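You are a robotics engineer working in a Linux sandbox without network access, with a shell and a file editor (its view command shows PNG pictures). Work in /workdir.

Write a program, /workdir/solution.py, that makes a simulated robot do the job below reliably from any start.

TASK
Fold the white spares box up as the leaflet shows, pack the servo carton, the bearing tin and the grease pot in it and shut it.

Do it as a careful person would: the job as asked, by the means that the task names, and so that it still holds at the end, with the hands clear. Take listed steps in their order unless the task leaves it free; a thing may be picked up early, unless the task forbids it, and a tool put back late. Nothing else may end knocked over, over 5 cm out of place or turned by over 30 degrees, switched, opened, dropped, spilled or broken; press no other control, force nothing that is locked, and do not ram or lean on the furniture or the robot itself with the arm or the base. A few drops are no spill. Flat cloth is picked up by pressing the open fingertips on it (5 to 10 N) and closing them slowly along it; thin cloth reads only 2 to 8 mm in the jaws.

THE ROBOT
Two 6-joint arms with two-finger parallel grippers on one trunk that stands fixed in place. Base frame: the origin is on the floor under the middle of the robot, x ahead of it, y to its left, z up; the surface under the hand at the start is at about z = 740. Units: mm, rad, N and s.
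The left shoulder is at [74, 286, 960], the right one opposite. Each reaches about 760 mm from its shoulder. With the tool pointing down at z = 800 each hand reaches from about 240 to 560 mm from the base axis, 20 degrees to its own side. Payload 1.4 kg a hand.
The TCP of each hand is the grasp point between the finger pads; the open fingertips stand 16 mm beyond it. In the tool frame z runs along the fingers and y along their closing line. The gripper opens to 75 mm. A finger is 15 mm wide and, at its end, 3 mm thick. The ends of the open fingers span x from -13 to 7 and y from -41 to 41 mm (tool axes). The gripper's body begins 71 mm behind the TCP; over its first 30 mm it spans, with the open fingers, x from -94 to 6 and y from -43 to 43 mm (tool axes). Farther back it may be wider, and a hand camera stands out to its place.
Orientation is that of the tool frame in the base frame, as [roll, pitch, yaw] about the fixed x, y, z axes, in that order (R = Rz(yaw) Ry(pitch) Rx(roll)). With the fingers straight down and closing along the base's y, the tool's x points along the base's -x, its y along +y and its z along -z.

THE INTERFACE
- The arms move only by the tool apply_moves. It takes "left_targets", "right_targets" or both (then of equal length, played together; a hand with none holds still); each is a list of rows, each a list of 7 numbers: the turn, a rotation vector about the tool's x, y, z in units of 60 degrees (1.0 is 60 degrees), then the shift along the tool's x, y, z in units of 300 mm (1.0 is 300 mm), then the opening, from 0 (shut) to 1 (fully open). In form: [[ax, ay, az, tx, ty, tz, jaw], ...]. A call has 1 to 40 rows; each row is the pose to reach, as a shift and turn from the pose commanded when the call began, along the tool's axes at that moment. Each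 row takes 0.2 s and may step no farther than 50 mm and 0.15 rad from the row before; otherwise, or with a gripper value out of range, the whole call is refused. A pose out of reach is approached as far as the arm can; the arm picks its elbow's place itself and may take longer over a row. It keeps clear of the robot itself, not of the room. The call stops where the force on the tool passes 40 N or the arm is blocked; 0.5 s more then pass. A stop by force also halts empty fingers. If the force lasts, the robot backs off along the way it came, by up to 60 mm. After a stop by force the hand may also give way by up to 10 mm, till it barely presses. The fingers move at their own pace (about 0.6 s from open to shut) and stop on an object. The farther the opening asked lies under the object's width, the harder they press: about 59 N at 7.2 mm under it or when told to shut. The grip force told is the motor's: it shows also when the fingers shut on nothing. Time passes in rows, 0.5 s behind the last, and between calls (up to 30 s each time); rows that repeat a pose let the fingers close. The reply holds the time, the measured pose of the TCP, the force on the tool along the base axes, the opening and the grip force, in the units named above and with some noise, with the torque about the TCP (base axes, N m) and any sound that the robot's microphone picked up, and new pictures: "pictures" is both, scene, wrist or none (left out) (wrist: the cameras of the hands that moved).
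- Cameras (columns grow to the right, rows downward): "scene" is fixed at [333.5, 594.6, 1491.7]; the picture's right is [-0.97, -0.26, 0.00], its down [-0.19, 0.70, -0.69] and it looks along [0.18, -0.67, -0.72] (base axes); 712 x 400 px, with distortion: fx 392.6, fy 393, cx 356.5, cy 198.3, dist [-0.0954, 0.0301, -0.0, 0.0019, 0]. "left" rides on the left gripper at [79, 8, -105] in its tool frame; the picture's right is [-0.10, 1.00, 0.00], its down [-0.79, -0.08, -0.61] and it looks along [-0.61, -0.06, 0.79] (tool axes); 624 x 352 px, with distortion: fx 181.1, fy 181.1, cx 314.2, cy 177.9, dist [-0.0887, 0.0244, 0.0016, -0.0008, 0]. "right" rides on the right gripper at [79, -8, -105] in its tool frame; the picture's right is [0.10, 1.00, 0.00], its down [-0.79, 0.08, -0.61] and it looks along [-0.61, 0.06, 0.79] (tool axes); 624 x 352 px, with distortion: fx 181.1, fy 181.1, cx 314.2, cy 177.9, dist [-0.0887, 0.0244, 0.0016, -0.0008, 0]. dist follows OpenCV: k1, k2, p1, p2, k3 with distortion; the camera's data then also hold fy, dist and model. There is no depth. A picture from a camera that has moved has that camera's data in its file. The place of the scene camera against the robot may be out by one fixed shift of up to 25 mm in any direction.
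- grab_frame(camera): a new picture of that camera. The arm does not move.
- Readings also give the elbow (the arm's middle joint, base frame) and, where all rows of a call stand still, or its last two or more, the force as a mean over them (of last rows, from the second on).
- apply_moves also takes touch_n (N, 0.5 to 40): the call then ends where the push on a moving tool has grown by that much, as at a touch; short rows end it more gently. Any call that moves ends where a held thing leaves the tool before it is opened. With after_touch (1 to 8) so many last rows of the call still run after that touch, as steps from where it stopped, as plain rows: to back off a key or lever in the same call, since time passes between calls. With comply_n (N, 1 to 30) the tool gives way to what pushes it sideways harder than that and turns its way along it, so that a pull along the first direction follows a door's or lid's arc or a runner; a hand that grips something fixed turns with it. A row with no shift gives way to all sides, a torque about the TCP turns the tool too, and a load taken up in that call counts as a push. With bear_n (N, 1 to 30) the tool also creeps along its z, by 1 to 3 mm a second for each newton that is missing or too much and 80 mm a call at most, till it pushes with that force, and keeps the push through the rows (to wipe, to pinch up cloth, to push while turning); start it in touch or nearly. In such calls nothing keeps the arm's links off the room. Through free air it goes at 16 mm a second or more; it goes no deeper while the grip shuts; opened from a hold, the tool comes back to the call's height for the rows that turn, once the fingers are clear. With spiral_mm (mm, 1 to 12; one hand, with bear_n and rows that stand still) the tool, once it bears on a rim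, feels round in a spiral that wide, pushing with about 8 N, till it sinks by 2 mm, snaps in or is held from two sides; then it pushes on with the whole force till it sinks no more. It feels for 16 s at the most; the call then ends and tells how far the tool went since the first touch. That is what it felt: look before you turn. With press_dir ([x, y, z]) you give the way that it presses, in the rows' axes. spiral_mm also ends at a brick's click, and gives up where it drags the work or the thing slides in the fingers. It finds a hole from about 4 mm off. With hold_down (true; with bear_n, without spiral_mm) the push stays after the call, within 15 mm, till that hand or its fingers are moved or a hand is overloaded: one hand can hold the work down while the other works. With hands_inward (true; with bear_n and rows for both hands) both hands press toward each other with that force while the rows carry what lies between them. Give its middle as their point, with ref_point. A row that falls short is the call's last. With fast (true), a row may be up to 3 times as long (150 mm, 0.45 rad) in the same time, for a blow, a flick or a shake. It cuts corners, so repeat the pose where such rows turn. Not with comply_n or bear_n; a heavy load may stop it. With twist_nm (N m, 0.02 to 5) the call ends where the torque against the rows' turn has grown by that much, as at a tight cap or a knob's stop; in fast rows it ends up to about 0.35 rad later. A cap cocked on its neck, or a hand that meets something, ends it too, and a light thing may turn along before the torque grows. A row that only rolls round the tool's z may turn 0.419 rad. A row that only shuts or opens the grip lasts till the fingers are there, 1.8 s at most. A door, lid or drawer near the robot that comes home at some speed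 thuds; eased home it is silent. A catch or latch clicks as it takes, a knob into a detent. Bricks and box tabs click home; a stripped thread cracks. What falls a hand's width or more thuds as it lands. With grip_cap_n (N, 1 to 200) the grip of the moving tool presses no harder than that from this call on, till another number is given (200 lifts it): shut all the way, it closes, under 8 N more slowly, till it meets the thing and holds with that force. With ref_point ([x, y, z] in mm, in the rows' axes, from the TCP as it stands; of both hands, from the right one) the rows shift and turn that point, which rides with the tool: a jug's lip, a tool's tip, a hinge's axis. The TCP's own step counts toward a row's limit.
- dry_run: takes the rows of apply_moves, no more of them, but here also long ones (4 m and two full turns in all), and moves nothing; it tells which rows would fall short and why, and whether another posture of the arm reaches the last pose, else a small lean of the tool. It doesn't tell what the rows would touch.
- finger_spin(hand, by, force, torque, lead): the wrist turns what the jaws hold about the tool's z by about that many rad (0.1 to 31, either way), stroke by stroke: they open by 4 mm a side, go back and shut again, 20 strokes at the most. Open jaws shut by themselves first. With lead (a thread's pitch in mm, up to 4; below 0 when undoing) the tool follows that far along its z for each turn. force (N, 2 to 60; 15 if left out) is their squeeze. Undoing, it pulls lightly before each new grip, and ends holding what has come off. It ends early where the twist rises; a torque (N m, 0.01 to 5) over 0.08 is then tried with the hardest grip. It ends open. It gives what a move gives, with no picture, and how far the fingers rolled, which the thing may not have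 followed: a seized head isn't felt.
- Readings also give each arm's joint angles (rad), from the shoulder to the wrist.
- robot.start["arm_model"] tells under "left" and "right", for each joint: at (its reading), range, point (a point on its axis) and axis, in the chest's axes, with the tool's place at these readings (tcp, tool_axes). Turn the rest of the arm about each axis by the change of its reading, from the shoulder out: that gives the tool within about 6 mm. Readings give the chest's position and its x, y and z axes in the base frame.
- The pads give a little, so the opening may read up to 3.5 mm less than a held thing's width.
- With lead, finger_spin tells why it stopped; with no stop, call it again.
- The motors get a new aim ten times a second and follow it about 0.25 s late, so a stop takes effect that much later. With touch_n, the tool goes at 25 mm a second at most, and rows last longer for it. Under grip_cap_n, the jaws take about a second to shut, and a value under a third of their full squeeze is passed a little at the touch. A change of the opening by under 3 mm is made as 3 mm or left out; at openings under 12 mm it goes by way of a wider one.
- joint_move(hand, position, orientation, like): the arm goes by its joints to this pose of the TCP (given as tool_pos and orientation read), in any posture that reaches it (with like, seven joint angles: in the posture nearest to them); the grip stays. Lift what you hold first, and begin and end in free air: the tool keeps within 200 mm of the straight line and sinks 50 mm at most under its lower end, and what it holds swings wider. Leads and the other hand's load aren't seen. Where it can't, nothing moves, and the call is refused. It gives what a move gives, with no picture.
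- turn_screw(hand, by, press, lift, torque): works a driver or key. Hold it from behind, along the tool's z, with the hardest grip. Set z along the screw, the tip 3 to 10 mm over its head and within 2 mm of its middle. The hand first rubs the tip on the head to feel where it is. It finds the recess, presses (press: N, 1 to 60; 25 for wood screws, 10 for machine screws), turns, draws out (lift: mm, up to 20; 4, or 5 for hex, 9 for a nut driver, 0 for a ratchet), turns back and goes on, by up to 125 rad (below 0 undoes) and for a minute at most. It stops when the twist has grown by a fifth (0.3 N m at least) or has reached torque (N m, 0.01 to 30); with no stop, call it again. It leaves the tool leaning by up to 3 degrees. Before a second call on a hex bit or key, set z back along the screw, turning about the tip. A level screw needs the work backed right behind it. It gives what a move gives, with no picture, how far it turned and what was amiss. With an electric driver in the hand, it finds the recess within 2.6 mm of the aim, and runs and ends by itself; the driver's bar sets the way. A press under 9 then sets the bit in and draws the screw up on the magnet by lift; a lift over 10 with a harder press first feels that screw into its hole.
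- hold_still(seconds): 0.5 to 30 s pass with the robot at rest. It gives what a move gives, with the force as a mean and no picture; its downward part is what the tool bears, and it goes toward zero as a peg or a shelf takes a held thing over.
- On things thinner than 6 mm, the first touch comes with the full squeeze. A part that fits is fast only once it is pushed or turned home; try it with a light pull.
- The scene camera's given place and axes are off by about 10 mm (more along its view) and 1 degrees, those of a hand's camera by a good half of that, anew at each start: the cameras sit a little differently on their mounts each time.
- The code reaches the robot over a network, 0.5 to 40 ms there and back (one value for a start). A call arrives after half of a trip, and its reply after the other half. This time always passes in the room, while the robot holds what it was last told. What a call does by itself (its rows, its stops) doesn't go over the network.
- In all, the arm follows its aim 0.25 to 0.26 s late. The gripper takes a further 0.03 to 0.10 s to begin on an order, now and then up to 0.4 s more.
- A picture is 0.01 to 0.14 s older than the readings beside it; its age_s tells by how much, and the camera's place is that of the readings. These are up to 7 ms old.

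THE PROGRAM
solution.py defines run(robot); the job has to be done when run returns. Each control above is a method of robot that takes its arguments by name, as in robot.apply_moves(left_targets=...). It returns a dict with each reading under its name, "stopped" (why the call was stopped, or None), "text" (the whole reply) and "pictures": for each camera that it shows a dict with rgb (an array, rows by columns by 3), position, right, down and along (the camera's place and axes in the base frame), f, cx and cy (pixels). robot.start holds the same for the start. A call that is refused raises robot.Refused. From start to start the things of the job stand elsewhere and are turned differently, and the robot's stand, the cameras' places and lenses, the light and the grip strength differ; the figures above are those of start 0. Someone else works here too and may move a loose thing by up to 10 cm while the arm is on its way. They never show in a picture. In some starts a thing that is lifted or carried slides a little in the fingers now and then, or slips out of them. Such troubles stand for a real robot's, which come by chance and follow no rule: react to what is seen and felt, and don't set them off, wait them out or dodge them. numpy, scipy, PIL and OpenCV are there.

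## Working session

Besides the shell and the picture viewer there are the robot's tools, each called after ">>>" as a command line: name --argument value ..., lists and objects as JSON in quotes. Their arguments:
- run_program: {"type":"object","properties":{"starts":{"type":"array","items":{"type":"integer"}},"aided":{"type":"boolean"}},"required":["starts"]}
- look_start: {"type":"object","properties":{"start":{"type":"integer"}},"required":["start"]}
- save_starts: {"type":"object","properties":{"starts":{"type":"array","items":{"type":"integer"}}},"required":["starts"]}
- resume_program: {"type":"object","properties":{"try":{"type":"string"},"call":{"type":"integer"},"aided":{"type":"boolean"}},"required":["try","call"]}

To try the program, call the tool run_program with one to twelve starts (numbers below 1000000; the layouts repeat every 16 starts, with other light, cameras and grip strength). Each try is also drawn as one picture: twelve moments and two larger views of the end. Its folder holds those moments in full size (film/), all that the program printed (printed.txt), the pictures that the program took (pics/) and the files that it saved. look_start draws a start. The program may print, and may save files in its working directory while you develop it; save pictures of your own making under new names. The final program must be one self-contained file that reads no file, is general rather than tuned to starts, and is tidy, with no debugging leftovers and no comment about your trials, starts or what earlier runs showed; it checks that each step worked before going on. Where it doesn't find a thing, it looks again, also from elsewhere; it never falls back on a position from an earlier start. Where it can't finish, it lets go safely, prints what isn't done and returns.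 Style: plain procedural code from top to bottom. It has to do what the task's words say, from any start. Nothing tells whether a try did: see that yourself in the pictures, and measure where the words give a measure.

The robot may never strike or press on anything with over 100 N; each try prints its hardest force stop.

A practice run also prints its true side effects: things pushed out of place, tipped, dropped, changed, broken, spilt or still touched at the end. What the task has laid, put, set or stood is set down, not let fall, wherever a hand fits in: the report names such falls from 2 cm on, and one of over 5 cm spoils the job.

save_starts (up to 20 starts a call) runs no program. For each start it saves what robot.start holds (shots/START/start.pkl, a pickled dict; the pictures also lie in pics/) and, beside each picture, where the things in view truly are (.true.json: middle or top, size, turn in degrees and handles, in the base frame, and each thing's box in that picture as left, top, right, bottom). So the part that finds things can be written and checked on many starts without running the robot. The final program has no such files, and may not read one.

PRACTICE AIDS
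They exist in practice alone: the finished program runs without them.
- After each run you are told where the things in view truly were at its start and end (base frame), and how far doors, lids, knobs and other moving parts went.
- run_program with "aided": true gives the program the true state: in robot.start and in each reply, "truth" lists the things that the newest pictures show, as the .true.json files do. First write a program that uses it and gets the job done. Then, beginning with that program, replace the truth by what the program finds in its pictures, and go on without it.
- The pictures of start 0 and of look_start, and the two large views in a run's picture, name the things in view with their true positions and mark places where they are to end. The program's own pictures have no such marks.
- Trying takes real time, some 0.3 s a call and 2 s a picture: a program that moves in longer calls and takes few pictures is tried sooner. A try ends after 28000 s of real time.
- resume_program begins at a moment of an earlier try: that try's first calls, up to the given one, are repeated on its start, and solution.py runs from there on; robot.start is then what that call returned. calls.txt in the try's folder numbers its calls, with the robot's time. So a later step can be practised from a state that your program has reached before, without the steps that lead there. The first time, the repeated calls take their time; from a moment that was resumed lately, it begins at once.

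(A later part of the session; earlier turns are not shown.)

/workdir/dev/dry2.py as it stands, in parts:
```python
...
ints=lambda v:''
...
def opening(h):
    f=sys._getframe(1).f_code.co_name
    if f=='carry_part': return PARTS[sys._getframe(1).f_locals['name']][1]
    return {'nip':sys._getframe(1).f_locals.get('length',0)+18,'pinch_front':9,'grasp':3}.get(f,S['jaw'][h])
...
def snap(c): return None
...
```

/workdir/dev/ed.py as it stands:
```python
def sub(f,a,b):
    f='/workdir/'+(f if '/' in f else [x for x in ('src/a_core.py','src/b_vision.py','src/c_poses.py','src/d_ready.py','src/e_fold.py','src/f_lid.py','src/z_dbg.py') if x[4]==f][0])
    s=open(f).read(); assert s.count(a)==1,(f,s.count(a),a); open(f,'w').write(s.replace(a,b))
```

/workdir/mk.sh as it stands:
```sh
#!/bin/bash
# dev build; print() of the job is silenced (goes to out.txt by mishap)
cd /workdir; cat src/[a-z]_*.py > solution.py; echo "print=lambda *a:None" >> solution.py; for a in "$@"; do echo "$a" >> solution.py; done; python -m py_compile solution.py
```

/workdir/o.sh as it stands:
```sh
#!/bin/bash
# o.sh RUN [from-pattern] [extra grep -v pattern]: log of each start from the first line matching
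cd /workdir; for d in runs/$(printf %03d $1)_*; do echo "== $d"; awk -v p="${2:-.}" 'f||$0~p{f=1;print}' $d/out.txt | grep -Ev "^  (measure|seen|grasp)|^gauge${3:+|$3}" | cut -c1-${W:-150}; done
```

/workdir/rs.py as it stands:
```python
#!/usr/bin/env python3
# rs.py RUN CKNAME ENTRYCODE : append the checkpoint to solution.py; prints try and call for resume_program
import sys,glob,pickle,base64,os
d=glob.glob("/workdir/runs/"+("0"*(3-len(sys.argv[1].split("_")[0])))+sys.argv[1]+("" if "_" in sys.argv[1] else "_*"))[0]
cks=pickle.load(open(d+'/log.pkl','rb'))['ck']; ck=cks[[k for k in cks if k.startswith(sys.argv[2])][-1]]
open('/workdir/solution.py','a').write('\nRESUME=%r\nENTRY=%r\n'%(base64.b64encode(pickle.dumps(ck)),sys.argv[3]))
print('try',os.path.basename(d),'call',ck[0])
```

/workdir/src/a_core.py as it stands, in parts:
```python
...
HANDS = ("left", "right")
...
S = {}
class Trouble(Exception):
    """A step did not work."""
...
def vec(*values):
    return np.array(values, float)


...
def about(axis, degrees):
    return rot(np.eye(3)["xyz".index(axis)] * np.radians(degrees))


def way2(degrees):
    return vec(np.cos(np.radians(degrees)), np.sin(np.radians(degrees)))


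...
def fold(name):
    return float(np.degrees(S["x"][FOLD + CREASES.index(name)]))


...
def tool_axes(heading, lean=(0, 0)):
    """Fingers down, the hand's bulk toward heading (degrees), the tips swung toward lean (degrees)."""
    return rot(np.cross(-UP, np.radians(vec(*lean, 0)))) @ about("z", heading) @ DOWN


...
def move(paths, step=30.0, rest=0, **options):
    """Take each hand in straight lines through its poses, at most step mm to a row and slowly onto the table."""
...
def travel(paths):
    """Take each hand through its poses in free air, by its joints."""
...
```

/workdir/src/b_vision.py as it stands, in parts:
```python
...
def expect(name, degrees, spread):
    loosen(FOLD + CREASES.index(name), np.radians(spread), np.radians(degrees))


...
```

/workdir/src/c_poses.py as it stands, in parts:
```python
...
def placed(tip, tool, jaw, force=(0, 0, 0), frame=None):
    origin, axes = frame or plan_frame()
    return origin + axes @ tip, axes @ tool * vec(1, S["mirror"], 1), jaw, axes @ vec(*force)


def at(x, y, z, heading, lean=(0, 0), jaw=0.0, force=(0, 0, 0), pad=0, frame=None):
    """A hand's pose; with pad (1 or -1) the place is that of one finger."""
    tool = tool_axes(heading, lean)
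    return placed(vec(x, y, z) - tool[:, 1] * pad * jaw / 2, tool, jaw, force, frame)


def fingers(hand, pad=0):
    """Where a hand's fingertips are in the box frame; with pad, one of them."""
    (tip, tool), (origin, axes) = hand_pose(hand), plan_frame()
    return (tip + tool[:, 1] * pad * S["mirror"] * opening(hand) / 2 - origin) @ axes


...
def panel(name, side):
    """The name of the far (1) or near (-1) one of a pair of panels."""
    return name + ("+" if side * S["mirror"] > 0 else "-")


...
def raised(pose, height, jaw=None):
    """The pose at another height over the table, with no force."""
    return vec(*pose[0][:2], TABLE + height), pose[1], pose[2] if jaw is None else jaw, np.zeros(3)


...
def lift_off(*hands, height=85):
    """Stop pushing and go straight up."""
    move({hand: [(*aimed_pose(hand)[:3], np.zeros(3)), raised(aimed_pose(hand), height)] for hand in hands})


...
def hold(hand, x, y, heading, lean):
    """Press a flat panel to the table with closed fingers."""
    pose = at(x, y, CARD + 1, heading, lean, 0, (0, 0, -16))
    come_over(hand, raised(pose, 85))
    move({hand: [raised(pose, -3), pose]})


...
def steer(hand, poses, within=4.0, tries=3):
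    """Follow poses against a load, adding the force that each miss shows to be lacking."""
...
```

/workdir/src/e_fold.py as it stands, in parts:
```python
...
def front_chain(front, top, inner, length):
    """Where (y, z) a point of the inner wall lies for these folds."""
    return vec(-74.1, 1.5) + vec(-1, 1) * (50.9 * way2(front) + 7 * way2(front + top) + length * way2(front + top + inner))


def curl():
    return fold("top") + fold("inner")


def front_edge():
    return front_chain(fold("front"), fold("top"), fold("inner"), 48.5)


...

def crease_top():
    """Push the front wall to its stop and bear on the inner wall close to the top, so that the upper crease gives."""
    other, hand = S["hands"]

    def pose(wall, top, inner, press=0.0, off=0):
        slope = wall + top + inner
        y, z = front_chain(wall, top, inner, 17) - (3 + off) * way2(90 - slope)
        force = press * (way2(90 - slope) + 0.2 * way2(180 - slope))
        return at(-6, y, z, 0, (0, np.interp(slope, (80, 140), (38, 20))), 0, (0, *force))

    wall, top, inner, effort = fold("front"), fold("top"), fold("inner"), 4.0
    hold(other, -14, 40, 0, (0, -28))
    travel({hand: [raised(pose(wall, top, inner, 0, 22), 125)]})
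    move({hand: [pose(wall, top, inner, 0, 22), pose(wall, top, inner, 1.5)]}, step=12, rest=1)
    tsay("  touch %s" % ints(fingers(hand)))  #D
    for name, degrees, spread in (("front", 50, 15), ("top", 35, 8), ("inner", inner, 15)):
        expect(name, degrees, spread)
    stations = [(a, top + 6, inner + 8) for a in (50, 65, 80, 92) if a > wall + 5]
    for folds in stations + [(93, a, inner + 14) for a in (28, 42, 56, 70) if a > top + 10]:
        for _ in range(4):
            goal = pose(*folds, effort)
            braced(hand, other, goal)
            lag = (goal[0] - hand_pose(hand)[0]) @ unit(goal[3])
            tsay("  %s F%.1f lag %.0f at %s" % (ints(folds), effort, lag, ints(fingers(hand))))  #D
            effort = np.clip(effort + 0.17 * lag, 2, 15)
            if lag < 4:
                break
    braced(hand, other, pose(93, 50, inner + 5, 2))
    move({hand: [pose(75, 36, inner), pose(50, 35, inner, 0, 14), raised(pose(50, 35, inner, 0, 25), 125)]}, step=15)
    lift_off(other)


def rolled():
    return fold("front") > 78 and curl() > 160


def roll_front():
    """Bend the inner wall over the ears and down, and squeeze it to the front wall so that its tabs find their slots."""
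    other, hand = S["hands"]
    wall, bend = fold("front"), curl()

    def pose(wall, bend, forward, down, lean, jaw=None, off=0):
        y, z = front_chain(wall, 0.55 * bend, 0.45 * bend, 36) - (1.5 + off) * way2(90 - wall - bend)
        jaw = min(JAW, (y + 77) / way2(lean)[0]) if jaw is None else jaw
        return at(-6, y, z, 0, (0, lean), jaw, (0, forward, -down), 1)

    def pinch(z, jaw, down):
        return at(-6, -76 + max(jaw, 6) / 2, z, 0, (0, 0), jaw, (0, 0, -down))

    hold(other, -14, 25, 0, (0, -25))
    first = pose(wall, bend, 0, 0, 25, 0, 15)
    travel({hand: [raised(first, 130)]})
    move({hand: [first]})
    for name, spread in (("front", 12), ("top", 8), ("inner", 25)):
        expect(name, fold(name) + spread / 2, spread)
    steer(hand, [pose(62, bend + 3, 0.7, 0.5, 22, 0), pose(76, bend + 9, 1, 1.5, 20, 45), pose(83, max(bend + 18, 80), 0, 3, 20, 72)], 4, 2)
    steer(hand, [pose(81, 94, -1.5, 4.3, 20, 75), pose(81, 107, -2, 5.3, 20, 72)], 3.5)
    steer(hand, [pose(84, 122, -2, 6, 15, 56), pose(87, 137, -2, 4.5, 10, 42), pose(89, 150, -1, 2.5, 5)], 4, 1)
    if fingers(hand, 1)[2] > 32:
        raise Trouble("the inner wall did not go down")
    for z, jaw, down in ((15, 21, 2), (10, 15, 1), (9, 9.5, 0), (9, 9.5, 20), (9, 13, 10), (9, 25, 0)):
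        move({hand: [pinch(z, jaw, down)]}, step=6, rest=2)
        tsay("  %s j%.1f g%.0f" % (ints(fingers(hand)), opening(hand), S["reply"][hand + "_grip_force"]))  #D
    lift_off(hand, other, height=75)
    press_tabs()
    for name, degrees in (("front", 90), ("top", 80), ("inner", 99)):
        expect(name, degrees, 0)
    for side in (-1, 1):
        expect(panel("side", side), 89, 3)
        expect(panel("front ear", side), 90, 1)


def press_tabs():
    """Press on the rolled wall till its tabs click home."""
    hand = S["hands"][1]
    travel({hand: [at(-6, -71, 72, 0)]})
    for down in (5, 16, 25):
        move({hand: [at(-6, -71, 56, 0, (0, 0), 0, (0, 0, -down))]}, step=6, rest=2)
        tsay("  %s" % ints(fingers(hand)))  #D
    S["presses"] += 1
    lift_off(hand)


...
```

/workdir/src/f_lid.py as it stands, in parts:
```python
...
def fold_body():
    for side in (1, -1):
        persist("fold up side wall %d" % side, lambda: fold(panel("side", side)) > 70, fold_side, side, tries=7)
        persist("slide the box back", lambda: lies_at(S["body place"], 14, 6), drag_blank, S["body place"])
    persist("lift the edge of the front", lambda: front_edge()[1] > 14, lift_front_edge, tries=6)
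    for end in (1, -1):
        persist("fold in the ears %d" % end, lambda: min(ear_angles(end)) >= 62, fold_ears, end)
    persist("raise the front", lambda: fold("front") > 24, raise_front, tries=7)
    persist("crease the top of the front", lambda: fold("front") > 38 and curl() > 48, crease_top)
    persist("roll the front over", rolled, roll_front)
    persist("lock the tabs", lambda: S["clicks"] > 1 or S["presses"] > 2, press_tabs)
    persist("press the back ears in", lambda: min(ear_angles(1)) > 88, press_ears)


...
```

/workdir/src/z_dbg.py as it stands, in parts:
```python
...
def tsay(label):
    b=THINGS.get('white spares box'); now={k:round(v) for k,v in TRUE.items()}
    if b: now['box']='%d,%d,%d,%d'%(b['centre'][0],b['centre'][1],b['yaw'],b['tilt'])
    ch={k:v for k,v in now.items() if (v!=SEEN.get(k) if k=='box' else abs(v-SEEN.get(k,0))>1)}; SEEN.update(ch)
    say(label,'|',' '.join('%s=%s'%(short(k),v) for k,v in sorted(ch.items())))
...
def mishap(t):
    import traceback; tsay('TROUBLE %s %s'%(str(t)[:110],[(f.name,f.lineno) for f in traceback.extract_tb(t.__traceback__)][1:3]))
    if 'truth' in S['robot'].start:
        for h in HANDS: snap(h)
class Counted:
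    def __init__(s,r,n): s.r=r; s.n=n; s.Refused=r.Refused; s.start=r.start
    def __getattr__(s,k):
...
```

```bash
cd /workdir
cd dev; python - <<'E'
from ed import sub
s=open('/workdir/src/e_fold.py').read()
a=s.index('def crease_top():'); b=s.index('def rolled():')
new='''def crease_top():
    """Clamp the inner wall straight right down to the top's outer crease and swing it inward, so that this crease gives."""
    other, hand = S["hands"]

    def pose(wall, slope, jaw=0.0, down=0.0, out=-2.0):
        y, z = front_chain(wall, 0, 0, -7) + out * way2(180 - slope)
        return placed(vec(-6, y, z), about("x", 90 - slope) @ tool_axes(0, (10, 0)), jaw, (0, 0, -down))

    wall = fold("front")
    y, z = front_edge() - front_chain(wall, 0, 0, -7)
    first = np.degrees(np.arctan2(z, -y))
    hold(other, -14, 48, 0, (0, -28))
    travel({hand: [pose(wall, first, 44, out=72)]})
    move({hand: [pose(wall, first, 44)]}, step=15)
    move({hand: [pose(wall, first)]}, rest=4, grip_cap_n=30)
    tsay("  clamped %s j%.1f" % (ints(fingers(hand)), opening(hand)))  #D
    for name, degrees, spread in (("front", 38, 15), ("top", 46, 6), ("inner", 14, 20)):
        expect(name, degrees, spread)
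    for slope, down in ((85, 4), (103, 6), (120, 7)):
        move({hand: [pose(np.interp(slope, (first, 100), (wall, 28)), slope, 0, down)]}, step=10, rest=1)
        tsay("  %d %s j%.1f" % (slope, ints(fingers(hand)), opening(hand)))  #D
    move({hand: [pose(36, 95)]}, step=10)
    move({hand: [pose(36, 95, 36)]}, rest=2, grip_cap_n=200)
    move({hand: [pose(36, 95, 36, out=75)]})
    lift_off(other)


'''
open('/workdir/src/e_fold.py','w').write(s[:a]+new+s[b:])
sub('f','fold("front") > 38 and curl() > 48','fold("top") > 30')
sub('z',"        for h in HANDS: snap(h)\n","        for h in HANDS: snap(h)\n    if globals().get('ONCE'): raise KeyboardInterrupt\n")
E
cd ..; ./mk.sh "STOP='crease the top of the front'" "ONCE=True"; ./rs.py 54_start3 'raise the front' 'go("crease")'; sed -n 1,60p dev/dry2.py
```

```text
try 054_start3 call 305
# offline clearance check on src: dry2.py mirror x0 'code'
import sys,pickle,collections,glob
import numpy as np
np.set_printoptions(precision=1,suppress=True,linewidth=170)
import os
def _sub(s):
    for p in filter(None,os.environ.get('SUB','').split(';;')): s=s.replace(*p.split('=>'))
    return s
for f in sorted(glob.glob('/workdir/src/[a-y]_*.py')): exec(compile(_sub(''.join(l if not l.rstrip().endswith('#D') else l[:len(l)-len(l.lstrip())]+'pass\n' for l in open(f))),f.split('/')[-1],'exec'))
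st=pickle.load(open('/workdir/shots/8/start.pkl','rb'))
class R: start=st; Refused=KeyError
begin(R)
nop=lambda *a,**k:None
note=say=tsay=checkpoint=resync=spotted=mishap=gauge=nop
ints=lambda v:''
class DD(dict):
    def __missing__(s,k): return np.zeros(3)
S['reply']=DD(); S['robot'].hold_still=nop
def opening(h):
    f=sys._getframe(1).f_code.co_name
    if f=='carry_part': return PARTS[sys._getframe(1).f_locals['name']][1]
    return {'nip':sys._getframe(1).f_locals.get('length',0)+18,'pinch_front':9,'grasp':3}.get(f,S['jaw'][h])
def read_joints(h,r=None): return S['aim'][h]
def hand_pose(h): return aimed_pose(h)[:2]
def snap(c): return None
def find_part(s,n): return (S['parts'][n],1)
def measure(s): return True
def observe(): travel({h:[viewpoint(h)] for h in HANDS})
NM=['tip','finger','fback','body','cyl','cam','stick','j5','wrist','fore']; RAD=np.array([4,12,14,18,31,17,7,49,53,40.])
def spheres(h,q,jaw):
    tip,Rm,ax,P=forward(h,q); out=[]
    T=lambda *v:tip+Rm@vec(*v)
    for s in(-1,1):
        out+=[(0,T(0,s*(jaw/2+1),-4)),(1,T(-10,s*(jaw/2+2),-35)),(2,T(-8,s*(jaw/2+8),-70)),(2,T(-45,s*(jaw/2+8),-68)),(2,T(-80,s*(jaw/2+8),-80))]
        out+=[(3,T(x,s*25,-105)) for x in(-12,-44,-76)]
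    out+=[(4,T(-44,0,-z)) for z in(125,155,185)]
    out+=[(5,T(86,8*SIDE[h],-131))]+[(6,T(-44+130*f,8*SIDE[h]*f,-165+34*f)) for f in(.4,.6,.8)]
    out+=[(7,P[4]),(8,P[3]),(8,(P[3]+P[4])/2)]
    e=P[2]; u=unit(P[3]-e); n=np.cross(u,ax[2])
    out+=[(9,P[3]+(e-P[3])*f+n*60*f*.8) for f in(.15,.3,.45,.6)]
    return np.array([k for k,_ in out]),np.array([p for _,p in out])
def beam(h,q,jaw):
    k,p=spheres(h,q,jaw); d=np.hypot(np.maximum(p[:,0]-157,0),np.maximum(p[:,2]-875,0))-RAD[k]; d[(k==9)|(k<4)]=999
    tip,Rm=forward(h,q)[:2]; c=tip+corners((-94,6),(-65,65),(-80,-100))@Rm.T; e=np.maximum(c[:,0]-157,c[:,2]-875).min()
    return (e,h[0]+'box') if e<d.min() else (d.min(),h[0]+NM[k[d.argmin()]])
def plate(frames,name,p):
    o,A=frames[name]; l=(p-o)@A; ol=PANELS[name][3].astype(np.float32)
    d=np.array([max(0,-cv2.pointPolygonTest(ol,(float(a),float(b)),True)) for a,b in l[:,:2]])
    return np.hypot(d,l[:,2])-1.5
REP=collections.OrderedDict(); ROWS=collections.Counter(); XS=[None]
def rec(k,v,w):
    d=REP.setdefault(S.get('tag'),{})
    if k not in d or v<d[k][0]:
        f=sys._getframe(2); ch=[]
        while f and f.f_code.co_name!='<module>':
            if f.f_code.co_name not in('play','move','travel','go','step'): ch.append('%s:%d'%(f.f_code.co_name,f.f_lineno))
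            f=f.f_back
        d[k]=(v,w+('@'+'<'.join(ch[:2]) if k!='far' and v<(45 if k=='arms' else 15) else ''))
_reach=reachable
def reachable(h,p):
```

```bash
cd /workdir; sed -n 60,140p dev/dry2.py
```

```text
def reachable(h,p):
    r=_reach(h,p); a=np.degrees(np.linalg.norm(rotvec(r[1]@p[1].T)))
    if a>1 and sys._getframe(1).f_code.co_name!='grasp_for': rec('lean',-a,h[0])
    return r
PAN=True
def play(tracks,**o):
    fr=panel_frames(XS[0] if XS[0] is not None else S['x']); n=max(map(len,tracks.values())); ROWS[S.get('tag')]+=n+2.5
    free=sys._getframe(1).f_code.co_name=='travel'
    for i in range(n):
        for h,t in tracks.items():
            def led(q,f): return forward(h,q+wind_up(h,q,f)*1.07)[:2]
            a,b=led(S['aim'][h],S['push'][h]),led(t[i][0],t[i][2])
            rec('row',50-np.linalg.norm(b[0]-b[1][:,2]*16-a[0]+a[1][:,2]*16),h[0]+'mm'); rec('row',(.15-np.linalg.norm(rotvec(a[1].T@b[1])))*333,h[0]+'rad')
            S['aim'][h],S['jaw'][h],S['push'][h]=t[i]
        sp={h:spheres(h,S['aim'][h],S['jaw'][h]) for h in HANDS}
        (k,p),(k2,p2)=sp['left'],sp['right']; d=np.linalg.norm(p[:,None]-p2,axis=2)-RAD[k][:,None]-RAD[k2]
        a,b=np.unravel_index(d.argmin(),d.shape); rec('arms',d.min(),NM[k[a]]+'/'+NM[k2[b]])
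        def led(h):
            q=S['aim'][h]; return q+wind_up(h,q,S['push'][h])*1.07
        (k,p),(k2,p2)=[spheres(h,led(h),S['jaw'][h]) for h in HANDS]; d=np.linalg.norm(p[:,None]-p2,axis=2)-RAD[k][:,None]-RAD[k2]
        a,b=np.unravel_index(d.argmin(),d.shape); rec('arms',d.min(),'C:'+NM[k[a]]+'/'+NM[k2[b]]+'#%d/%d'%(i,n))
        if os.environ.get('V') and d.min()<45: print(S['tag'],sys._getframe(2).f_lineno,i,n,round(d.min()),NM[k[a]],NM[k2[b]],(p[a]-plan_frame()[0])@plan_frame()[1],(p2[b]-plan_frame()[0])@plan_frame()[1])
        for h,kk,pp in (('left',k,p),('right',k2,p2)):
            q=led(h); lo,hi=S['model'][h]['range'].T; m=np.minimum(q-lo,hi-q)+.05; rec('joint',100*m.min(),'C:%s%d'%(h[0],m.argmin()+1))
            a,b=beam(h,q,S['jaw'][h]); rec('beam',a,'C:'+b)
        for h in tracks:
            k,p=sp[h]; q=S['aim'][h]; lo,hi=S['model'][h]['range'].T; m=np.minimum(q-lo,hi-q); rec('joint',100*m.min(),'%s%d'%(h[0],m.argmin()+1))
            rec('beam',*beam(h,q,S['jaw'][h]))
            d=p[:,0]+1.15*RAD[k]-.57*(p[:,2]-740); rec('far',-d.max(),h[0]+NM[k[d.argmax()]])
            d=(p[:,2]-740-RAD[k]); d[k==0]=99; rec('table',d.min(),h[0]+NM[k[d.argmin()]])
            for name in PANELS:
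                if (free or PAN) and (abs(fr[name][1][2,2])<.999 or fr[name][0][2]>745):
                    d=plate(fr,name,p)-RAD[k]
                    if d.min()<(12 if free else 0) and (free or k[d.argmin()]>1): rec(h[0]+('~' if free else ':')+name,d.min(),NM[k[d.argmin()]])
def report():
    for t,d in REP.items(): print('%-11s %3.0fs'%(t,ROWS[t]*.2),' '.join('%s=%d(%s)'%(k,v,w) for k,(v,w) in d.items() if v<{'arms':int(os.environ.get('ARMS',42)),'joint':8,'beam':30,'table':5,'row':2,'far':15-far}.get(k,99)))
def setf(**k):
    for n,v in k.items():
        for c in CREASES:
            if c.rstrip('+-')==n.replace('_',' '): expect(c,v,1)
def step(tag,f,*a,after={},**k):
    if ONLY and not any(tag.startswith(o) for o in ONLY):
        after=dict({'roll':dict(front=90,top=80,inner=99),'flatten':dict(back=4),'flapnip':dict(flap=19)}.get(tag,{}),**after)
        if tag=='raise2' or tag=='raise1': S['stage']='open'
        if tag=='flatten': S['stage']='lid'
        if tag=='turn': S['stage']='turned'; S['x'][PLACE]=S['shut place']
        if tag=='slide': S['x'][PLACE]=S['lid place']
        for n,v in after.items(): (setf(**{n:v}) if n not in CREASES else expect(n,v,1))
        for h in HANDS: p=_reach(h,viewpoint(h)); S['aim'][h]=joints_for(h,p,home_joints(h,p[0]))
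        return
    S['tag']=tag; XS[0]=S['x'].copy()
    try: f(*a)
    except Trouble as e:
        import traceback; print(tag,'TROUBLE',e,[(f.name,f.lineno) for f in traceback.extract_tb(e.__traceback__)][1:])
    for n,v in after.items(): (setf(**{n:v}) if n not in CREASES else expect(n,v,1))
    XS[0]=None; S['tag']=tag+'/obs'
    try: observe()
    except Trouble as e: print(tag,'obs TROUBLE',e)
def chain():
    for side in(1,-1):
        n=panel('side',side); step('nip%d'%side,fold_side,side,after={n:19}); step('side%d'%side,fold_side,side,after={n:84}); S['x'][PLACE]=S['body place']
    step('fnip',lift_front_edge,after={'top':5,'inner':17})
    step('ears1',fold_ears,1,after={'back_ear':72}); step('ears-1',fold_ears,-1,after={'front_ear':72})
    step('front',raise_front,after={'front':42,'top':9,'inner':20,'front_ear':85,'side':88})
    step('fcrease',crease_top,after={'front':50,'top':35,'inner':24})
    step('roll',roll_front,after={'side':89,'front_ear':90}); step('pears',press_ears,after={'back_ear':93})
    S['stage']='lid'
    step('slide',slide_box,S['lid place'],0); step('raise1',raise_lid,100,after={'back':48,'lid':0}); step('flatten',flatten_lid)
    step('flapnip',fold_flap); step('flap',fold_flap,after={'flap':98}); step('raise2',raise_lid,120,after={'back':50,'lid':10})
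    step('turn',turn_box); step('pack',pack); step('tuck',tuck_wings); step('push',push_lid)
if __name__=='__main__':
    S['mirror']=m=int(sys.argv[1]); far=float(sys.argv[2]); near=float(sys.argv[3]); ONLY=sys.argv[4:]
    S['hands'],S['stage']=HANDS[::m],'body'
    depth = np.clip(near + 100, 385, 400)
    S["blank place"] = table_place(min(depth, far - 178), 30, 20)
    S["body place"] = table_place(min(float(os.environ.get('BX',396)), far - float(os.environ.get('BF',143))), 30, float(os.environ.get('BY',20)))
    S["lid place"] = table_place(min(depth, far - 140), -60, 0)
    S["shut place"] = table_place(min(420, far - 105), -10, -80)
    if os.environ.get('CAL'):
        D=pickle.load(open(glob.glob('/workdir/runs/0'+os.environ['CAL'])[0]+'/log.pkl','rb')); S['model']=D['S']['model']; S['x'][:36]=D['S']['x'][:36]
        if os.environ.get('AT'):
```

>>> resume_program --try "054_start3" --call 305 --aided true

```text
start 3: the program did not end by itself; ended at 533 s after 17 calls; force stops 0; side effects: none; picture: runs/057_start3/film.png
truly, at the start (base frame, mm): white spares box middle [337.0, 188.0, 741.0], turned -174.0 degrees; servo carton middle [273.0, -190.0, 750.0], turned -175.0 degrees; white spares box inside top [337.0, 186.0, 743.0], turned -174.0 degrees; bearing tin middle [467.0, -204.0, 749.0], turned 70.0 degrees; grease pot middle [190.0, -85.0, 750.0], turned 11.0 degrees; white spares box lid flap middle [369.0, -94.0, 741.0], turned to 0.0 degrees (shut 90.0, open 0.0); white spares box right lid wing middle [253.0, -20.0, 741.0], turned to 0.0 degrees (shut 90.0, open 0.0); white spares box lid middle [358.0, -5.0, 741.0], turned to 0.0 degrees (shut 90.0, open 0.0); white spares box back wall middle [348.0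, 89.0, 741.0], turned to -0.0 degrees (shut 90.0, open 0.0); white spares box right side middle [220.0, 175.0, 741.0], turned to 0.0 degrees (shut 90.0, open 0.0); white spares box right back ear middle [231.0, 76.0, 741.0], turned to 0.0 degrees (shut 90.0, open 0.0); white spares box front wall middle [325.0, 287.0, 741.0], turned to -0.0 degrees (shut 90.0, open 0.0); white spares box right front ear middle [209.0, 274.0, 741.0], turned to -0.0 degrees (shut 90.0, open 0.0); white spares box left side middle [453.0, 201.0, 741.0], turned to 0.0 degrees (shut 90.0, open 0.0); white spares box left lid wing middle [464.0, 4.0, 741.0], turned to 0.0 degrees (shut 90.0, open 0.0); white spares box wall top middle [322.0, 316.0, 741.0], turned to -0.0 degrees (shut 90.0, open 0.0)
truly, at the end (base frame, mm): white spares box middle [392.0, -44.0, 741.0], turned 162.0 degrees; servo carton middle [405.0, -378.0, 750.0], turned 167.0 degrees; white spares box inside top [392.0, -46.0, 743.0], turned 162.0 degrees; bearing tin middle [531.0, -278.0, 749.0], turned 59.0 degrees; grease pot middle [469.0, -335.0, 750.0], turned 6.0 degrees; white spares box inner wall middle [429.0, 67.0, 799.0], turned to 17.4 degrees (shut 90.0, open 0.0); white spares box wall top middle [430.0, 69.0, 770.0], turned to 48.3 degrees (shut 90.0, open 0.0); white spares box right back ear middle [302.0, -92.0, 774.0], turned to 84.6 degrees (shut 90.0, open 0.0); white spares box right front ear middle [350.0, 53.0, 774.0], turned to 73.6 degrees (shut 90.0, open 0.0); white spares box front wall middle [423.0, 47.0, 754.0], turned to 29.8 degrees (shut 90.0, open 0.0); white spares box lid middle [331.0, -229.0, 742.0], turned to -0.0 degrees (shut 90.0, open 0.0); white spares box back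 wall middle [361.0, -139.0, 742.0], turned to 0.0 degrees (shut 90.0, open 0.0); white spares box right lid wing middle [229.0, -198.0, 742.0], turned to 0.3 degrees (shut 90.0, open 0.0); white spares box left front ear middle [480.0, 9.0, 770.0], turned to 74.1 degrees (shut 90.0, open 0.0); white spares box left back ear middle [431.0, -139.0, 770.0], turned to 75.9 degrees (shut 90.0, open 0.0); white spares box lid flap middle [302.0, -314.0, 742.0], turned to 0.1 degrees (shut 90.0, open 0.0)
truly, parts that move: white spares box lid flap turns from 90 (shut) to 0 (open) degrees: 0 at the start, 0 to 0.1 on the way, 0.1 at the end; white spares box right lid wing turns from 90 (shut) to 0 (open) degrees: 0 at the start, 0 to 0.3 on the way, 0.3 at the end; white spares box lid turns from 90 (shut) to 0 (open) degrees: 0 at the start, -0.1 to 0 on the way, -0 at the end; white spares box back wall turns from 90 (shut) to 0 (open) degrees: -0 at the start, -0 to 0.1 on the way, 0 at the end; white spares box right side turns from 90 (shut) to 0 (open) degrees: 0 at the start, 0 to 74.4 on the way, 74.4 at the end; white spares box right back ear turns from 90 (shut) to 0 (open) degrees: 0 at the start, 0 to 84.7 on the way, 84.6 at the end; white spares box front wall turns from 90 (shut) to 0 (open) degrees: -0 at the start, -0 to 47.5 on the way, 29.8 at the end; white spares box right front ear turns from 90 (shut) to 0 (open) degrees: -0 at the start, -0 to 73.7 on the way, 73.6 at the end
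```

```bash
cd /workdir; ./o.sh 57; cd dev; python dry2.py -1 524 150 fcrease; python dry2.py 1 600 250 fcrease
```

```text
== runs/057_start3
  clamped -7,-112,34 j3.0 | BE+=85 BE-=76 box=393,-44,162,0 F=42 FE+=74 FE-=80 I=6 S+=74 S-=84 T=22
  85 -7,-110,37 j3.4 | F=48 I=9 T=29
  103 -6,-121,23 j3.0 | F=23 FE-=74 I=7 T=76
  120 -6,-120,21 j2.7 | F=18 T=95
OBS t532 571/913 err -1,-1,0 T+9 I-9 S--7 | box=392,-44,162,0 F=30 I=17 T=48
CK crease the top of the front 322
END wall 56 cpu 3 clock 532 B=0 BE+=84 BE-=75 flap=0 F=29 FE+=73 FE-=74 I=17 lid=0 S+=74 S-=83 T=48 W+=0 W-=0
fcrease      19s arms=22(j5/j5@crease_top:210<chain:124) r:back ear-=-3(fback@hold:125<crease_top:202) l:tab-=-1(fback@crease_top:210<chain:124)
fcrease/obs   1s 
fcrease      19s arms=23(j5/j5@crease_top:210<chain:124) l:back ear+=-3(fback@hold:125<crease_top:202) r:tab+=-1(fback@crease_top:210<chain:124)
fcrease/obs   1s 
```

```bash
cd /workdir; sed -n 1,330p src/b_vision.py
```

```text
# ------------------------------------------------------------------ cameras

def camera_pose(shot, x):
    """Place and axes (columns: right, down, along) of a picture's camera, with its errors applied."""
    camera = shot["camera"]
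    if camera == "scene":
        place = shot["position"] + x[SCENE:SCENE + 3]
        axes = rot(x[SCENE + 3:SCENE + 6]) @ np.array([shot["right"], shot["down"], shot["along"]]).T
        return place, axes
    k, j = ARM[camera] + 12, SHAKE[camera]
    tip, tool = forward(camera, true_joints(camera, shot["joints"][camera], x))[:2]
    tip, tool = tip + x[j:j + 3], rot(x[j + 3:j + 6]) @ tool
    place, axes = S["mount"][camera]
    return tip + tool @ (place + x[k:k + 3]), tool @ rot(x[k + 3:k + 6]) @ axes


def project(shot, pose, points):
    local = (points - pose[0]) @ pose[1]
    depth = np.maximum(local[..., 2], 1.0)
    u, v = local[..., 0] / depth, local[..., 1] / depth
    k1, k2, p1, p2, k3 = shot.get("dist", np.zeros(5))
    r = np.minimum(u * u + v * v, 9.0)
    gain = 1 + r * (k1 + r * (k2 + r * k3))
    return np.stack([shot["f"] * (u * gain + 2 * p1 * u * v + p2 * (r + 2 * u * u)) + shot["cx"],
                     shot.get("fy", shot["f"]) * (v * gain + p1 * (r + 2 * v * v) + 2 * p2 * u * v) + shot["cy"]], -1)


def in_front(pose, points):
    return unit(points - pose[0]) @ pose[1][:, 2] > 0.42


def sample(image, pixels, border=cv2.BORDER_REPLICATE):
    pixels = pixels.astype(np.float32)
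    return cv2.remap(image, pixels[..., 0], pixels[..., 1], cv2.INTER_LINEAR, borderMode=border)


def corners(xs, ys, zs):
    return np.array([(x, y, z) for x in xs for y in ys for z in zs], float)


def arm_parts(hand, q, jaw):
    """Convex pieces of an arm, each as its corners."""
    tip, tool, _, joints = forward(hand, true_joints(hand, q))
    parts = [corners((-94, 8), (-52, 52), (-78, -120)), corners((-76, -12), (-32, 32), (-120, -215)),
             corners((-20, 105), (-22, 22), (-125, -165))]
    for side in (-1, 1):
        parts.append(np.vstack([corners((back, 7), side * (jaw / 2 + vec(0, thick)), (-height,))
                                for height, back, thick in ((0, -5, 2), (10, -13, 3), (75, -94, 24), (87, -94, 24))]))
    cube = corners(*[(-42, 42)] * 3)
    links = [np.vstack([joints[i] + cube, joints[i + 1] + cube]) for i in (1, 2, 3)]
    return [tip + part @ tool.T for part in parts] + links


def robot_mask(shot):
    """Nonzero where a picture shows the arms."""
    mask, pose = np.zeros(shot["rgb"].shape[:2], np.uint8), camera_pose(shot, S["x"])
    for hand in HANDS:
        for part in arm_parts(hand, shot["joints"][hand], shot["jaws"][hand]):
            cloud = np.vstack([(f * part[:, None] + (1 - f) * part).reshape(-1, 3) for f in (0.25, 0.5)])
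            cloud = cloud[in_front(pose, cloud) & (np.linalg.norm(cloud - pose[0], axis=1) > 62)]
            if len(cloud) > 2:
                cv2.fillConvexPoly(mask, cv2.convexHull(project(shot, pose, cloud).astype(np.int32)), 1)
    return cv2.dilate(mask, np.ones((7, 7)))


def develop(shot):
    shot["smooth"] = cv2.GaussianBlur(shot["rgb"].astype(np.float32), (0, 0), 0.7)
    shot["level"] = np.log(shot["smooth"] @ vec(0, 0.35, 0.65).astype(np.float32) + 15)
    shot["robot"] = robot_mask(shot)
    return shot


def snap(camera):
    """Take a picture, once the hands have stopped swaying."""
    readings = S["reply"] = S["robot"].hold_still(seconds=0.5)
    reply = S["robot"].grab_frame(camera=camera)
    shot = dict(reply["pictures"][camera], camera=camera, joints={hand: read_joints(hand, readings) for hand in HANDS},
                jaws={hand: readings[hand + "_opening"] for hand in HANDS})
    if camera != "scene" and camera not in S["mount"]:
        tip, tool = read_pose(camera, readings)
        axes = Rotation.from_matrix(np.array([shot["right"], shot["down"], shot["along"]]).T).as_matrix()
        S["mount"][camera] = (tool.T @ (shot["position"] - tip), tool.T @ axes)
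    note("snap", reply, shot)  #D
    return develop(shot)


# ------------------------------------------------- following the card's edges

def edge_points(spacing=5.0):
    """Points along every panel's edges: panel, place, way along the edge, and the crease it lies on (or -1)."""
    found = []
    for index, (name, (parent, _, _, outline)) in enumerate(PANELS.items()):
        joined = {other: other for other in PANELS if PANELS[other][0] == name} | ({parent: name} if parent else {})
        for a, b in zip(outline, np.roll(outline, -1, 0)):
            length = np.linalg.norm(b - a)
            count = int((length - 4) / spacing)
            for i in range(count):
                place = a + (b - a) * (2 + (i + 0.5) / count * (length - 4)) / length
                on = [crease for other, crease in joined.items()
                      if cv2.pointPolygonTest(PANELS[other][3].astype(np.float32), tuple(place), True) > -0.5]
                if not on or on[0] in CREASES:
                    found.append((index, vec(*place, 0), vec(*(b - a) / length, 0), CREASES.index(on[0]) if on else -1))
    return [np.array(column) for column in zip(*found)]


def panel_borders():
    """Per panel, lines (a, b, c) with a x + b y + c > 0 inside it."""
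    borders = np.tile(vec(0, 0, 1), (len(PANELS), 6, 1))
    for lines, (_, _, _, outline) in zip(borders, PANELS.values()):
        inward = unit(np.roll(outline, -1, 0) - outline)[:, ::-1] * vec(-1, 1)
        lines[:len(outline)] = np.c_[inward, -(inward * outline).sum(1)]
    return borders


def lineage(name):
    """The creases that carry a panel."""
    return [] if name == "floor" else [name] * (name in CREASES) + lineage(PANELS[name][0])


EDGE_PANEL, EDGE_PLACE, EDGE_WAY, EDGE_CREASE = edge_points()
BORDERS = panel_borders()
CARRIES = np.array([[crease in lineage(name) for name in PANELS] for crease in CREASES])


def card_gap(origins, axes, eye, points):
    """Along each ray from the eye through a point: how far beyond the point the first card lies."""
    start, rays = np.einsum("pi,pij->pj", eye - origins, axes)[:, None], (points - eye) @ axes
    share = -start[..., 2] / np.where(np.abs(rays[..., 2]) < 1e-9, 1e-9, rays[..., 2])
    hits = start + share[..., None] * rays + UP
    inside = (hits @ BORDERS.transpose(0, 2, 1) > -0.5).all(2) & (share > 0)
    return (np.where(inside, share, 9).min(0) - 1) * np.linalg.norm(points - eye, axis=1)


def outline(shot, x, panels=True, pose=None):
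    """The card's edges as a camera should see them (of all panels, or of those that are marked)."""
    frames, pose = panel_frames(x), pose or camera_pose(shot, x)
    origins, axes = (np.array(column) for column in zip(*frames.values()))
    cut = EDGE_CREASE < 0
    chosen = np.flatnonzero((cut | (np.abs(x[FOLD + EDGE_CREASE]) > 0.6)) & (np.ones(len(PANELS), bool) & panels)[EDGE_PANEL])
    panel, cut, turn = EDGE_PANEL[chosen], cut[chosen], axes[EDGE_PANEL[chosen]]
    height = np.einsum("ni,ni->n", pose[0] - origins[panel], turn[..., 2])
    points = origins[panel] + np.einsum("nij,nj->ni", turn, EDGE_PLACE[chosen] + np.outer(np.sign(height), UP * CARD / 2))
    ways = np.einsum("nij,nj->ni", turn, EDGE_WAY[chosen])
    outs = np.cross(ways, turn[..., 2])
    pixels = project(shot, pose, points)
    slope = np.stack([project(shot, pose, points + 0.1 * d) - pixels for d in np.eye(3)], -1) / 0.1
    along = np.einsum("nij,nj->ni", slope, ways)
    normals = unit(along[:, ::-1] * vec(1, -1))
    normals *= np.where(np.einsum("ni,nij,nj->n", normals, slope, outs) < 0, -1, 1)[:, None]
    gains = np.einsum("ni,nij->nj", normals, slope)
    rows, columns = shot["level"].shape
    keep = in_front(pose, points) & (pixels > 3).all(1) & (pixels < vec(columns - 4, rows - 4)).all(1)
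    keep &= sample(shot["robot"], pixels[None])[0] == 0
    keep &= card_gap(origins, axes, pose[0], points) > -3
    rim = np.einsum("ni,ni->n", unit(pose[0] - points), outs) > 0.25
    flat = (turn[:, 2, 2] > 0.7) & (height > 0) & (card_gap(origins, axes, pose[0], points + 4 * outs) > 500)
    view = {"panels": panel, "points": points, "pixels": pixels, "normals": normals, "gains": gains,
            "falls": cut & (rim | flat), "weights": np.minimum(1.0, np.linalg.norm(along, axis=1) * 1.25) * np.where(cut, 1, 0.3)}
    return {key: value[keep] for key, value in view.items()} | {"frames": frames, "pose": pose}


def edge_jacobian(shot, x, view):
    """How far each edge point moves across its edge (px) for a change of each state."""
    points, gains, camera = view["points"], view["gains"], shot["camera"]
    jac = np.zeros((len(points), STATES))

    def turning(pivot):
        return np.cross(points - pivot, gains)

    jac[:, BOX:BOX + 3], jac[:, BOX + 3:BOX + 6] = gains, turning(box_frame(x)[0])
    for i, name in enumerate(CREASES):
        parent, point, way, _ = PANELS[name]
        origin, axes = view["frames"][parent]
        hinge = axes @ vec(way[1], -way[0], 0)
        jac[:, FOLD + i] = turning(origin + axes @ vec(*point, 0)) @ hinge * CARRIES[i, view["panels"]]
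    eye = view["pose"][0]
    if camera == "scene":
        jac[:, SCENE:SCENE + 3], jac[:, SCENE + 3:SCENE + 6] = -gains, -turning(eye)
    else:
        k, j, q = ARM[camera], SHAKE[camera], shot["joints"][camera]
        tip, tool, axes, pivots = forward(camera, true_joints(camera, q, x))
        jac[:, k:k + 6] = -np.stack([turning(pivot) @ axis for axis, pivot in zip(axes, pivots)], 1)
        jac[:, k + 6:k + 12] = jac[:, k:k + 6] * sag_levers(camera, q)
        jac[:, k + 12:k + 15], jac[:, k + 15:k + 18] = -gains @ tool, -turning(eye) @ tool
        jac[:, j:j + 3], jac[:, j + 3:j + 6] = -gains, -turning(tip)
    return jac


def edge_peaks(shot, view, reach):
    """Per edge point, at half-pixel steps across it: the fall in brightness, and how sure an edge lies there."""
    if not len(view["points"]):
        return np.zeros((2, 0, 4 * reach + 1))
    normals = view["normals"][:, None]
    line = view["pixels"][:, None] + np.arange(-reach - 1, reach + 1.1, 0.5)[:, None] * normals
    levels = np.array([sample(shot["level"], line + aside * normals[..., ::-1] * vec(1, -1)) for aside in (-2, 0, 2)])
    falls = levels[..., :-4] - levels[..., 4:]
    fall = falls.mean(0)
    fall = np.where(view["falls"][:, None], fall, np.abs(fall))
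    peaks = (fall >= np.roll(fall, 1, 1)) & (fall > np.roll(fall, -1, 1))
    return fall, peaks * np.clip((fall - falls.std(0) - 0.03) / 0.12, 0, 1)


def evidence(shot, view, reach, blur):
    """Per edge point and offset: positive near a lone edge, negative where there is none."""
    margin = int(4 * blur)
    peaks = edge_peaks(shot, view, reach + margin)[1]
    near = np.minimum(gaussian_filter1d(peaks, 2 * blur, 1) * 5 * blur, 1)
    around = np.minimum(gaussian_filter1d(near, 6 * blur, 1), 1)
    return ((near - 0.6 * around - 0.12) * view["weights"][:, None])[:, 2 * margin:-2 * margin]


def search(shots, x, cov, panels):
    """Sample the loose states for the place at which most edges of these panels match."""
    free = PLACE + [FOLD + i for i in range(len(CREASES)) if cov[FOLD + i, FOLD + i] > 0.03 ** 2 and panels[CARRIES[i]].any()]
    spread = np.minimum(np.sqrt(np.diag(cov))[free], [20, 20] + [0.14] * (len(free) - 2))
    x, chance, centre, width = x.copy(), np.random.default_rng(1), x[free], 1.3 * spread
    for blur in (3.5, 2.5, 1.8, 1.2):
        views = [outline(shot, x, panels) for shot in shots]
        table = np.vstack([evidence(shot, view, 40, blur) for shot, view in zip(shots, views)]).astype(np.float32)
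        jac = np.vstack([edge_jacobian(shot, x, view)[:, free] for shot, view in zip(shots, views)]).astype(np.float32)
        tries = chance.normal(size=(2500, len(free))) * width
        for _ in range(2):
            steps = np.clip(80.5 + 2 * tries.astype(np.float32) @ jac.T, 0, 160).astype(np.int32)
            scores = table[np.arange(len(table)), steps].sum(1) - (((x[free] + tries - centre) / spread) ** 2).sum(1)
            elite = tries[np.argsort(-scores)[:40]]
            width = 0.5 * elite.std(0) + 0.04 * spread
            tries = np.vstack([elite, np.repeat(elite, 20, 0) + chance.normal(size=(800, len(free))) * width])
        x[free] += elite[0]
        width = np.maximum(2 * width, 0.25 * spread)
    return x


def scan(shots, x, name, spread):
    """Swing one panel through its likely angles and keep the one at which its edges match best."""
    i = CREASES.index(name)
    poses, masked = [camera_pose(shot, x) for shot in shots], []
    for shot, pose in zip(shots, poses):
        taken, others = np.zeros_like(shot["robot"]), outline(shot, x, ~CARRIES[i], pose)
        for pixel in others["pixels"][edge_peaks(shot, others, 2)[1].max(1, initial=0) > 0.4]:
            cv2.circle(taken, np.round(pixel).astype(int), 2, 1, -1)
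        masked.append(dict(shot, robot=shot["robot"] | taken))
    centre, x, scores = S["x"][FOLD + i], x.copy(), []
    angles = np.arange(max(centre - 3 * spread, 0), min(centre + 3 * spread, 2.3), 0.035)
    for x[FOLD + i] in angles:
        scores.append(sum(evidence(shot, outline(shot, x, CARRIES[i], pose), 0, 1.3).sum() for shot, pose in zip(masked, poses)))
    scores = np.array(scores) - 0.5 * ((angles - centre) / spread) ** 2
    x[FOLD + i] = angles[np.argmax(scores)]
    return x


def refine(shots, x, prior, cov, limits):
    """The filter's update, begun at a state near the truth: (state, covariance, matched points, points)."""
    known = np.linalg.inv(cov)
    for limit in limits:
        views = [outline(shot, x) for shot in shots]
        jac = np.vstack([edge_jacobian(shot, x, view) for shot, view in zip(shots, views)])
        fall, peaks = (np.vstack(part) for part in zip(*[edge_peaks(shot, view, limit + 1) for shot, view in zip(shots, views)]))
        reach = np.clip(2 + 2.5 * np.sqrt(np.einsum("ni,ij,nj->n", jac, cov, jac)), 2.5, limit)
        offsets, rows = np.arange(-limit - 1, limit + 1.1, 0.5), np.arange(len(jac))
        score = peaks * (1 + np.clip(fall, 0, 1)) * (1 - 0.4 * (offsets / reach[:, None]) ** 2) * (np.abs(offsets) <= reach[:, None])
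        best = np.argmax(score[:, 1:-1], 1) + 1
        before, peak, after = (fall[rows, best + i] for i in (-1, 0, 1))
        offsets = offsets[best] + np.clip(0.25 * (before - after) / np.minimum(before - 2 * peak + after, -1e-6), -0.25, 0.25)
        sure = peaks[rows, best] * (score[rows, best] > 0.2) * np.concatenate([view["weights"] for view in views])
        change = np.zeros(STATES)
        for _ in range(5):
            weights = sure / (1 + ((offsets - jac @ change) / (0.35 * reach)) ** 2) ** 2 / (0.5 + 0.1 * reach) ** 2
            after = np.linalg.inv(known + jac.T @ (weights[:, None] * jac))
            change = after @ (jac.T @ (weights * offsets) + known @ (prior - x))
        x = x + change
    good = (sure > 0) & (np.abs(offsets - jac @ change) < 1.0)
    return x, (after + after.T) / 2, int(good.sum()), len(good)


def belief():
    """The filter's estimate, with new errors for the next pictures."""
    x, cov, first = S["x"].copy(), S["cov"].copy(), SHAKE["left"]
    x[first:], cov[first:], cov[:, first:] = 0, 0, 0
    cov[first:, first:] = np.diag(np.square([0.8, 0.8, 0.8, 0.004, 0.004, 0.004] * 2))
    return x, cov


def fit(shots, place=None):
    """Find the box and its loose folds in pictures: (state, covariance, matched points, points)."""
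    prior, cov = belief()
    x, spreads = prior.copy(), np.sqrt(np.diag(cov))[FOLD:FOLD + len(CREASES)]
    if place is not None:
        x[PLACE] = place
    loose = np.flatnonzero(spreads > np.radians(9))
    x = search(shots, x, cov, ~CARRIES[loose].any(0))
    for i in loose:
        x = scan(shots, x, CREASES[i], spreads[i])
        if CARRIES[i][CARRIES[loose[loose != i]].any(0)].any():
            x = search(shots, x, cov, CARRIES[i] | ~CARRIES[loose].any(0))
    prior[FOLD + loose] = x[FOLD + loose]
    return refine(shots, x, prior, cov, (5, 4, 3, 3))


def loosen(index, spread, value=None):
    """Tell the filter that a state may have changed (and what it is likely to be now)."""
    S["cov"][index, index] += spread ** 2
    if value is not None:
        S["x"][index] = value


def loosen_box(shift, degrees):
    for index, spread in zip(PLACE, (shift, shift, np.radians(degrees))):
        loosen(index, spread)


def expect(name, degrees, spread):
    loosen(FOLD + CREASES.index(name), np.radians(spread), np.radians(degrees))


# ------------------------------------------------- finding things on the table

def top_view(shot, xs, ys):
    """The picture as seen from above, black where the arms hide the table; rows run along x, columns along y."""
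    grid = np.stack([*np.meshgrid(xs, ys, indexing="ij"), np.full((len(xs), len(ys)), TABLE + CARD)], -1)
    pose = camera_pose(shot, S["x"])
    pixels = np.where(in_front(pose, grid)[..., None], project(shot, pose, grid), -9)
    return sample(shot["smooth"] * (shot["robot"] == 0)[..., None], pixels, cv2.BORDER_CONSTANT)


def whiteness(shot):
    """Per cell of the table: 1 for white card, -1 for the brown top, 0 for what is dark or hidden."""
    view = top_view(shot, TABLE_XS, TABLE_YS)
    warm, bright = (view[..., 0] - view[..., 2]) / (view[..., 0] + view[..., 2] + 1), view[..., 0] > 55
```

```bash
cd /workdir/dev; python - <<'E'
from ed import sub
s=open('/workdir/src/e_fold.py').read()
a=s.index('def roll_front():'); b=s.index('def press_tabs():')
new='''def roll_front():
    """Bend the inner wall over the ears and down, and squeeze it to the front wall so that its tabs find their slots."""
    other, hand = S["hands"]
    wall, bend = fold("front"), curl()

    def pose(wall, bend, forward=0.0, down=0.0, off=0):
        """One fingertip on the inner wall, the other behind the front wall."""
        slope, lean = wall + bend, np.interp(wall + bend, (170, 245), (28, 3))
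        y, z = front_chain(wall, 0.63 * bend, 0.37 * bend, 36) - (1.5 + off) * way2(90 - slope)
        jaw = (vec(y + 74.1, z - 1.5) @ way2(90 - wall) + 1.5) / np.sin(np.radians(wall + lean))
        return at(-6, y, z, 0, (0, lean), jaw if slope > 150 else 46 * (slope > 135), (0, forward, -down), 1)

    def pinch(z, jaw, down=0.0, y=-69.5):
        return at(-6, y, z, 0, (0, 0), jaw, (0, 0, -down))

    hold(other, -14, 30, 0, (0, -28))
    first = pose(wall, bend, off=18)
    travel({hand: [raised(first, 125)]})
    move({hand: [first]})
    for name, degrees, spread in (("front", 45, 15), ("top", 48, 6), ("inner", fold("inner") + 20, 25)):
        expect(name, degrees, spread)
    stations = ((42, 70, 1.5, 0.5), (56, 76, 2, 1), (68, 86, 2, 2), (76, 102, 2, 3), (82, 118, 1, 4), (86, 134, 0, 4), (88, 148, 0, 3))
    steer(hand, [pose(a, max(b, bend + 5), forward, down) for a, b, forward, down in stations if a > wall], 4, 2)
    if fingers(hand, 1)[2] > 34:
        raise Trouble("the inner wall did not go down")
    lift_off(other)
    move({hand: [pinch(13, 26, 1, -65)]}, step=6, rest=1)
    tsay("  %s j%.1f g%.0f" % (ints(fingers(hand)), opening(hand), S["reply"][hand + "_grip_force"]))  #D
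    move({hand: [pinch(11, 26)]}, step=6)
    move({hand: [pinch(11, 0)]}, rest=4, grip_cap_n=45)
    tsay("  %s j%.1f g%.0f" % (ints(fingers(hand)), opening(hand), S["reply"][hand + "_grip_force"]))  #D
    if not 6 < opening(hand) < 13:
        raise Trouble("the inner wall did not close up to the front wall")
    move({hand: [pinch(11, 0, 16)]}, rest=2)
    tsay("  %s j%.1f g%.0f" % (ints(fingers(hand)), opening(hand), S["reply"][hand + "_grip_force"]))  #D
    move({hand: [pinch(11, 0, 6)]})
    move({hand: [pinch(11, 26, 6)]}, rest=2, grip_cap_n=200)
    tsay("  %s j%.1f g%.0f" % (ints(fingers(hand)), opening(hand), S["reply"][hand + "_grip_force"]))  #D
    lift_off(hand, height=75)
    for name, degrees in (("front", 90), ("top", 76), ("inner", 103)):
        expect(name, degrees, 0)
    for side in (-1, 1):
        expect(panel("side", side), 89, 3)
        expect(panel("front ear", side), 90, 1)


'''
open('/workdir/src/e_fold.py','w').write(s[:a]+new+s[b:])
sub('e','hold(other, -14, 48, 0, (0, -28))','hold(other, -14, 95, 0, (0, -25))')
E
python dry2.py -1 524 150 fcrease roll; python dry2.py 1 600 250 fcrease roll; cd ..;  ./mk.sh "STOP='lock the tabs'" "ONCE=True"; ./rs.py 57_start3 'crease' 'go("roll")'
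```

```text
roll TROUBLE the inner wall did not close up to the front wall [('roll_front', 254)]
fcrease      19s l:tab-=-1(fback@crease_top:210<chain:124)
fcrease/obs   1s 
roll         20s r:back ear-=-1(fback@hold:125<roll_front:237) l:inner=-14(fback@steer:139<roll_front:244) l:tab-=-9(fback@steer:139<roll_front:244)
roll/obs      1s l~front=6(tip@observe:28<chain:125) l~top=3(tip@observe:28<chain:125) l~inner=-9(finger@observe:28<chain:125)
roll TROUBLE the inner wall did not close up to the front wall [('roll_front', 254)]
fcrease      19s r:tab+=-1(fback@crease_top:210<chain:124)
fcrease/obs   1s 
roll         20s l:back ear+=-1(fback@hold:125<roll_front:237) r:inner=-14(fback@steer:139<roll_front:244) r:tab+=-9(fback@steer:139<roll_front:244)
roll/obs      1s r~front=6(tip@observe:28<chain:125) r~top=3(tip@observe:28<chain:125) r~inner=-9(finger@observe:28<chain:125)
try 057_start3 call 322
```

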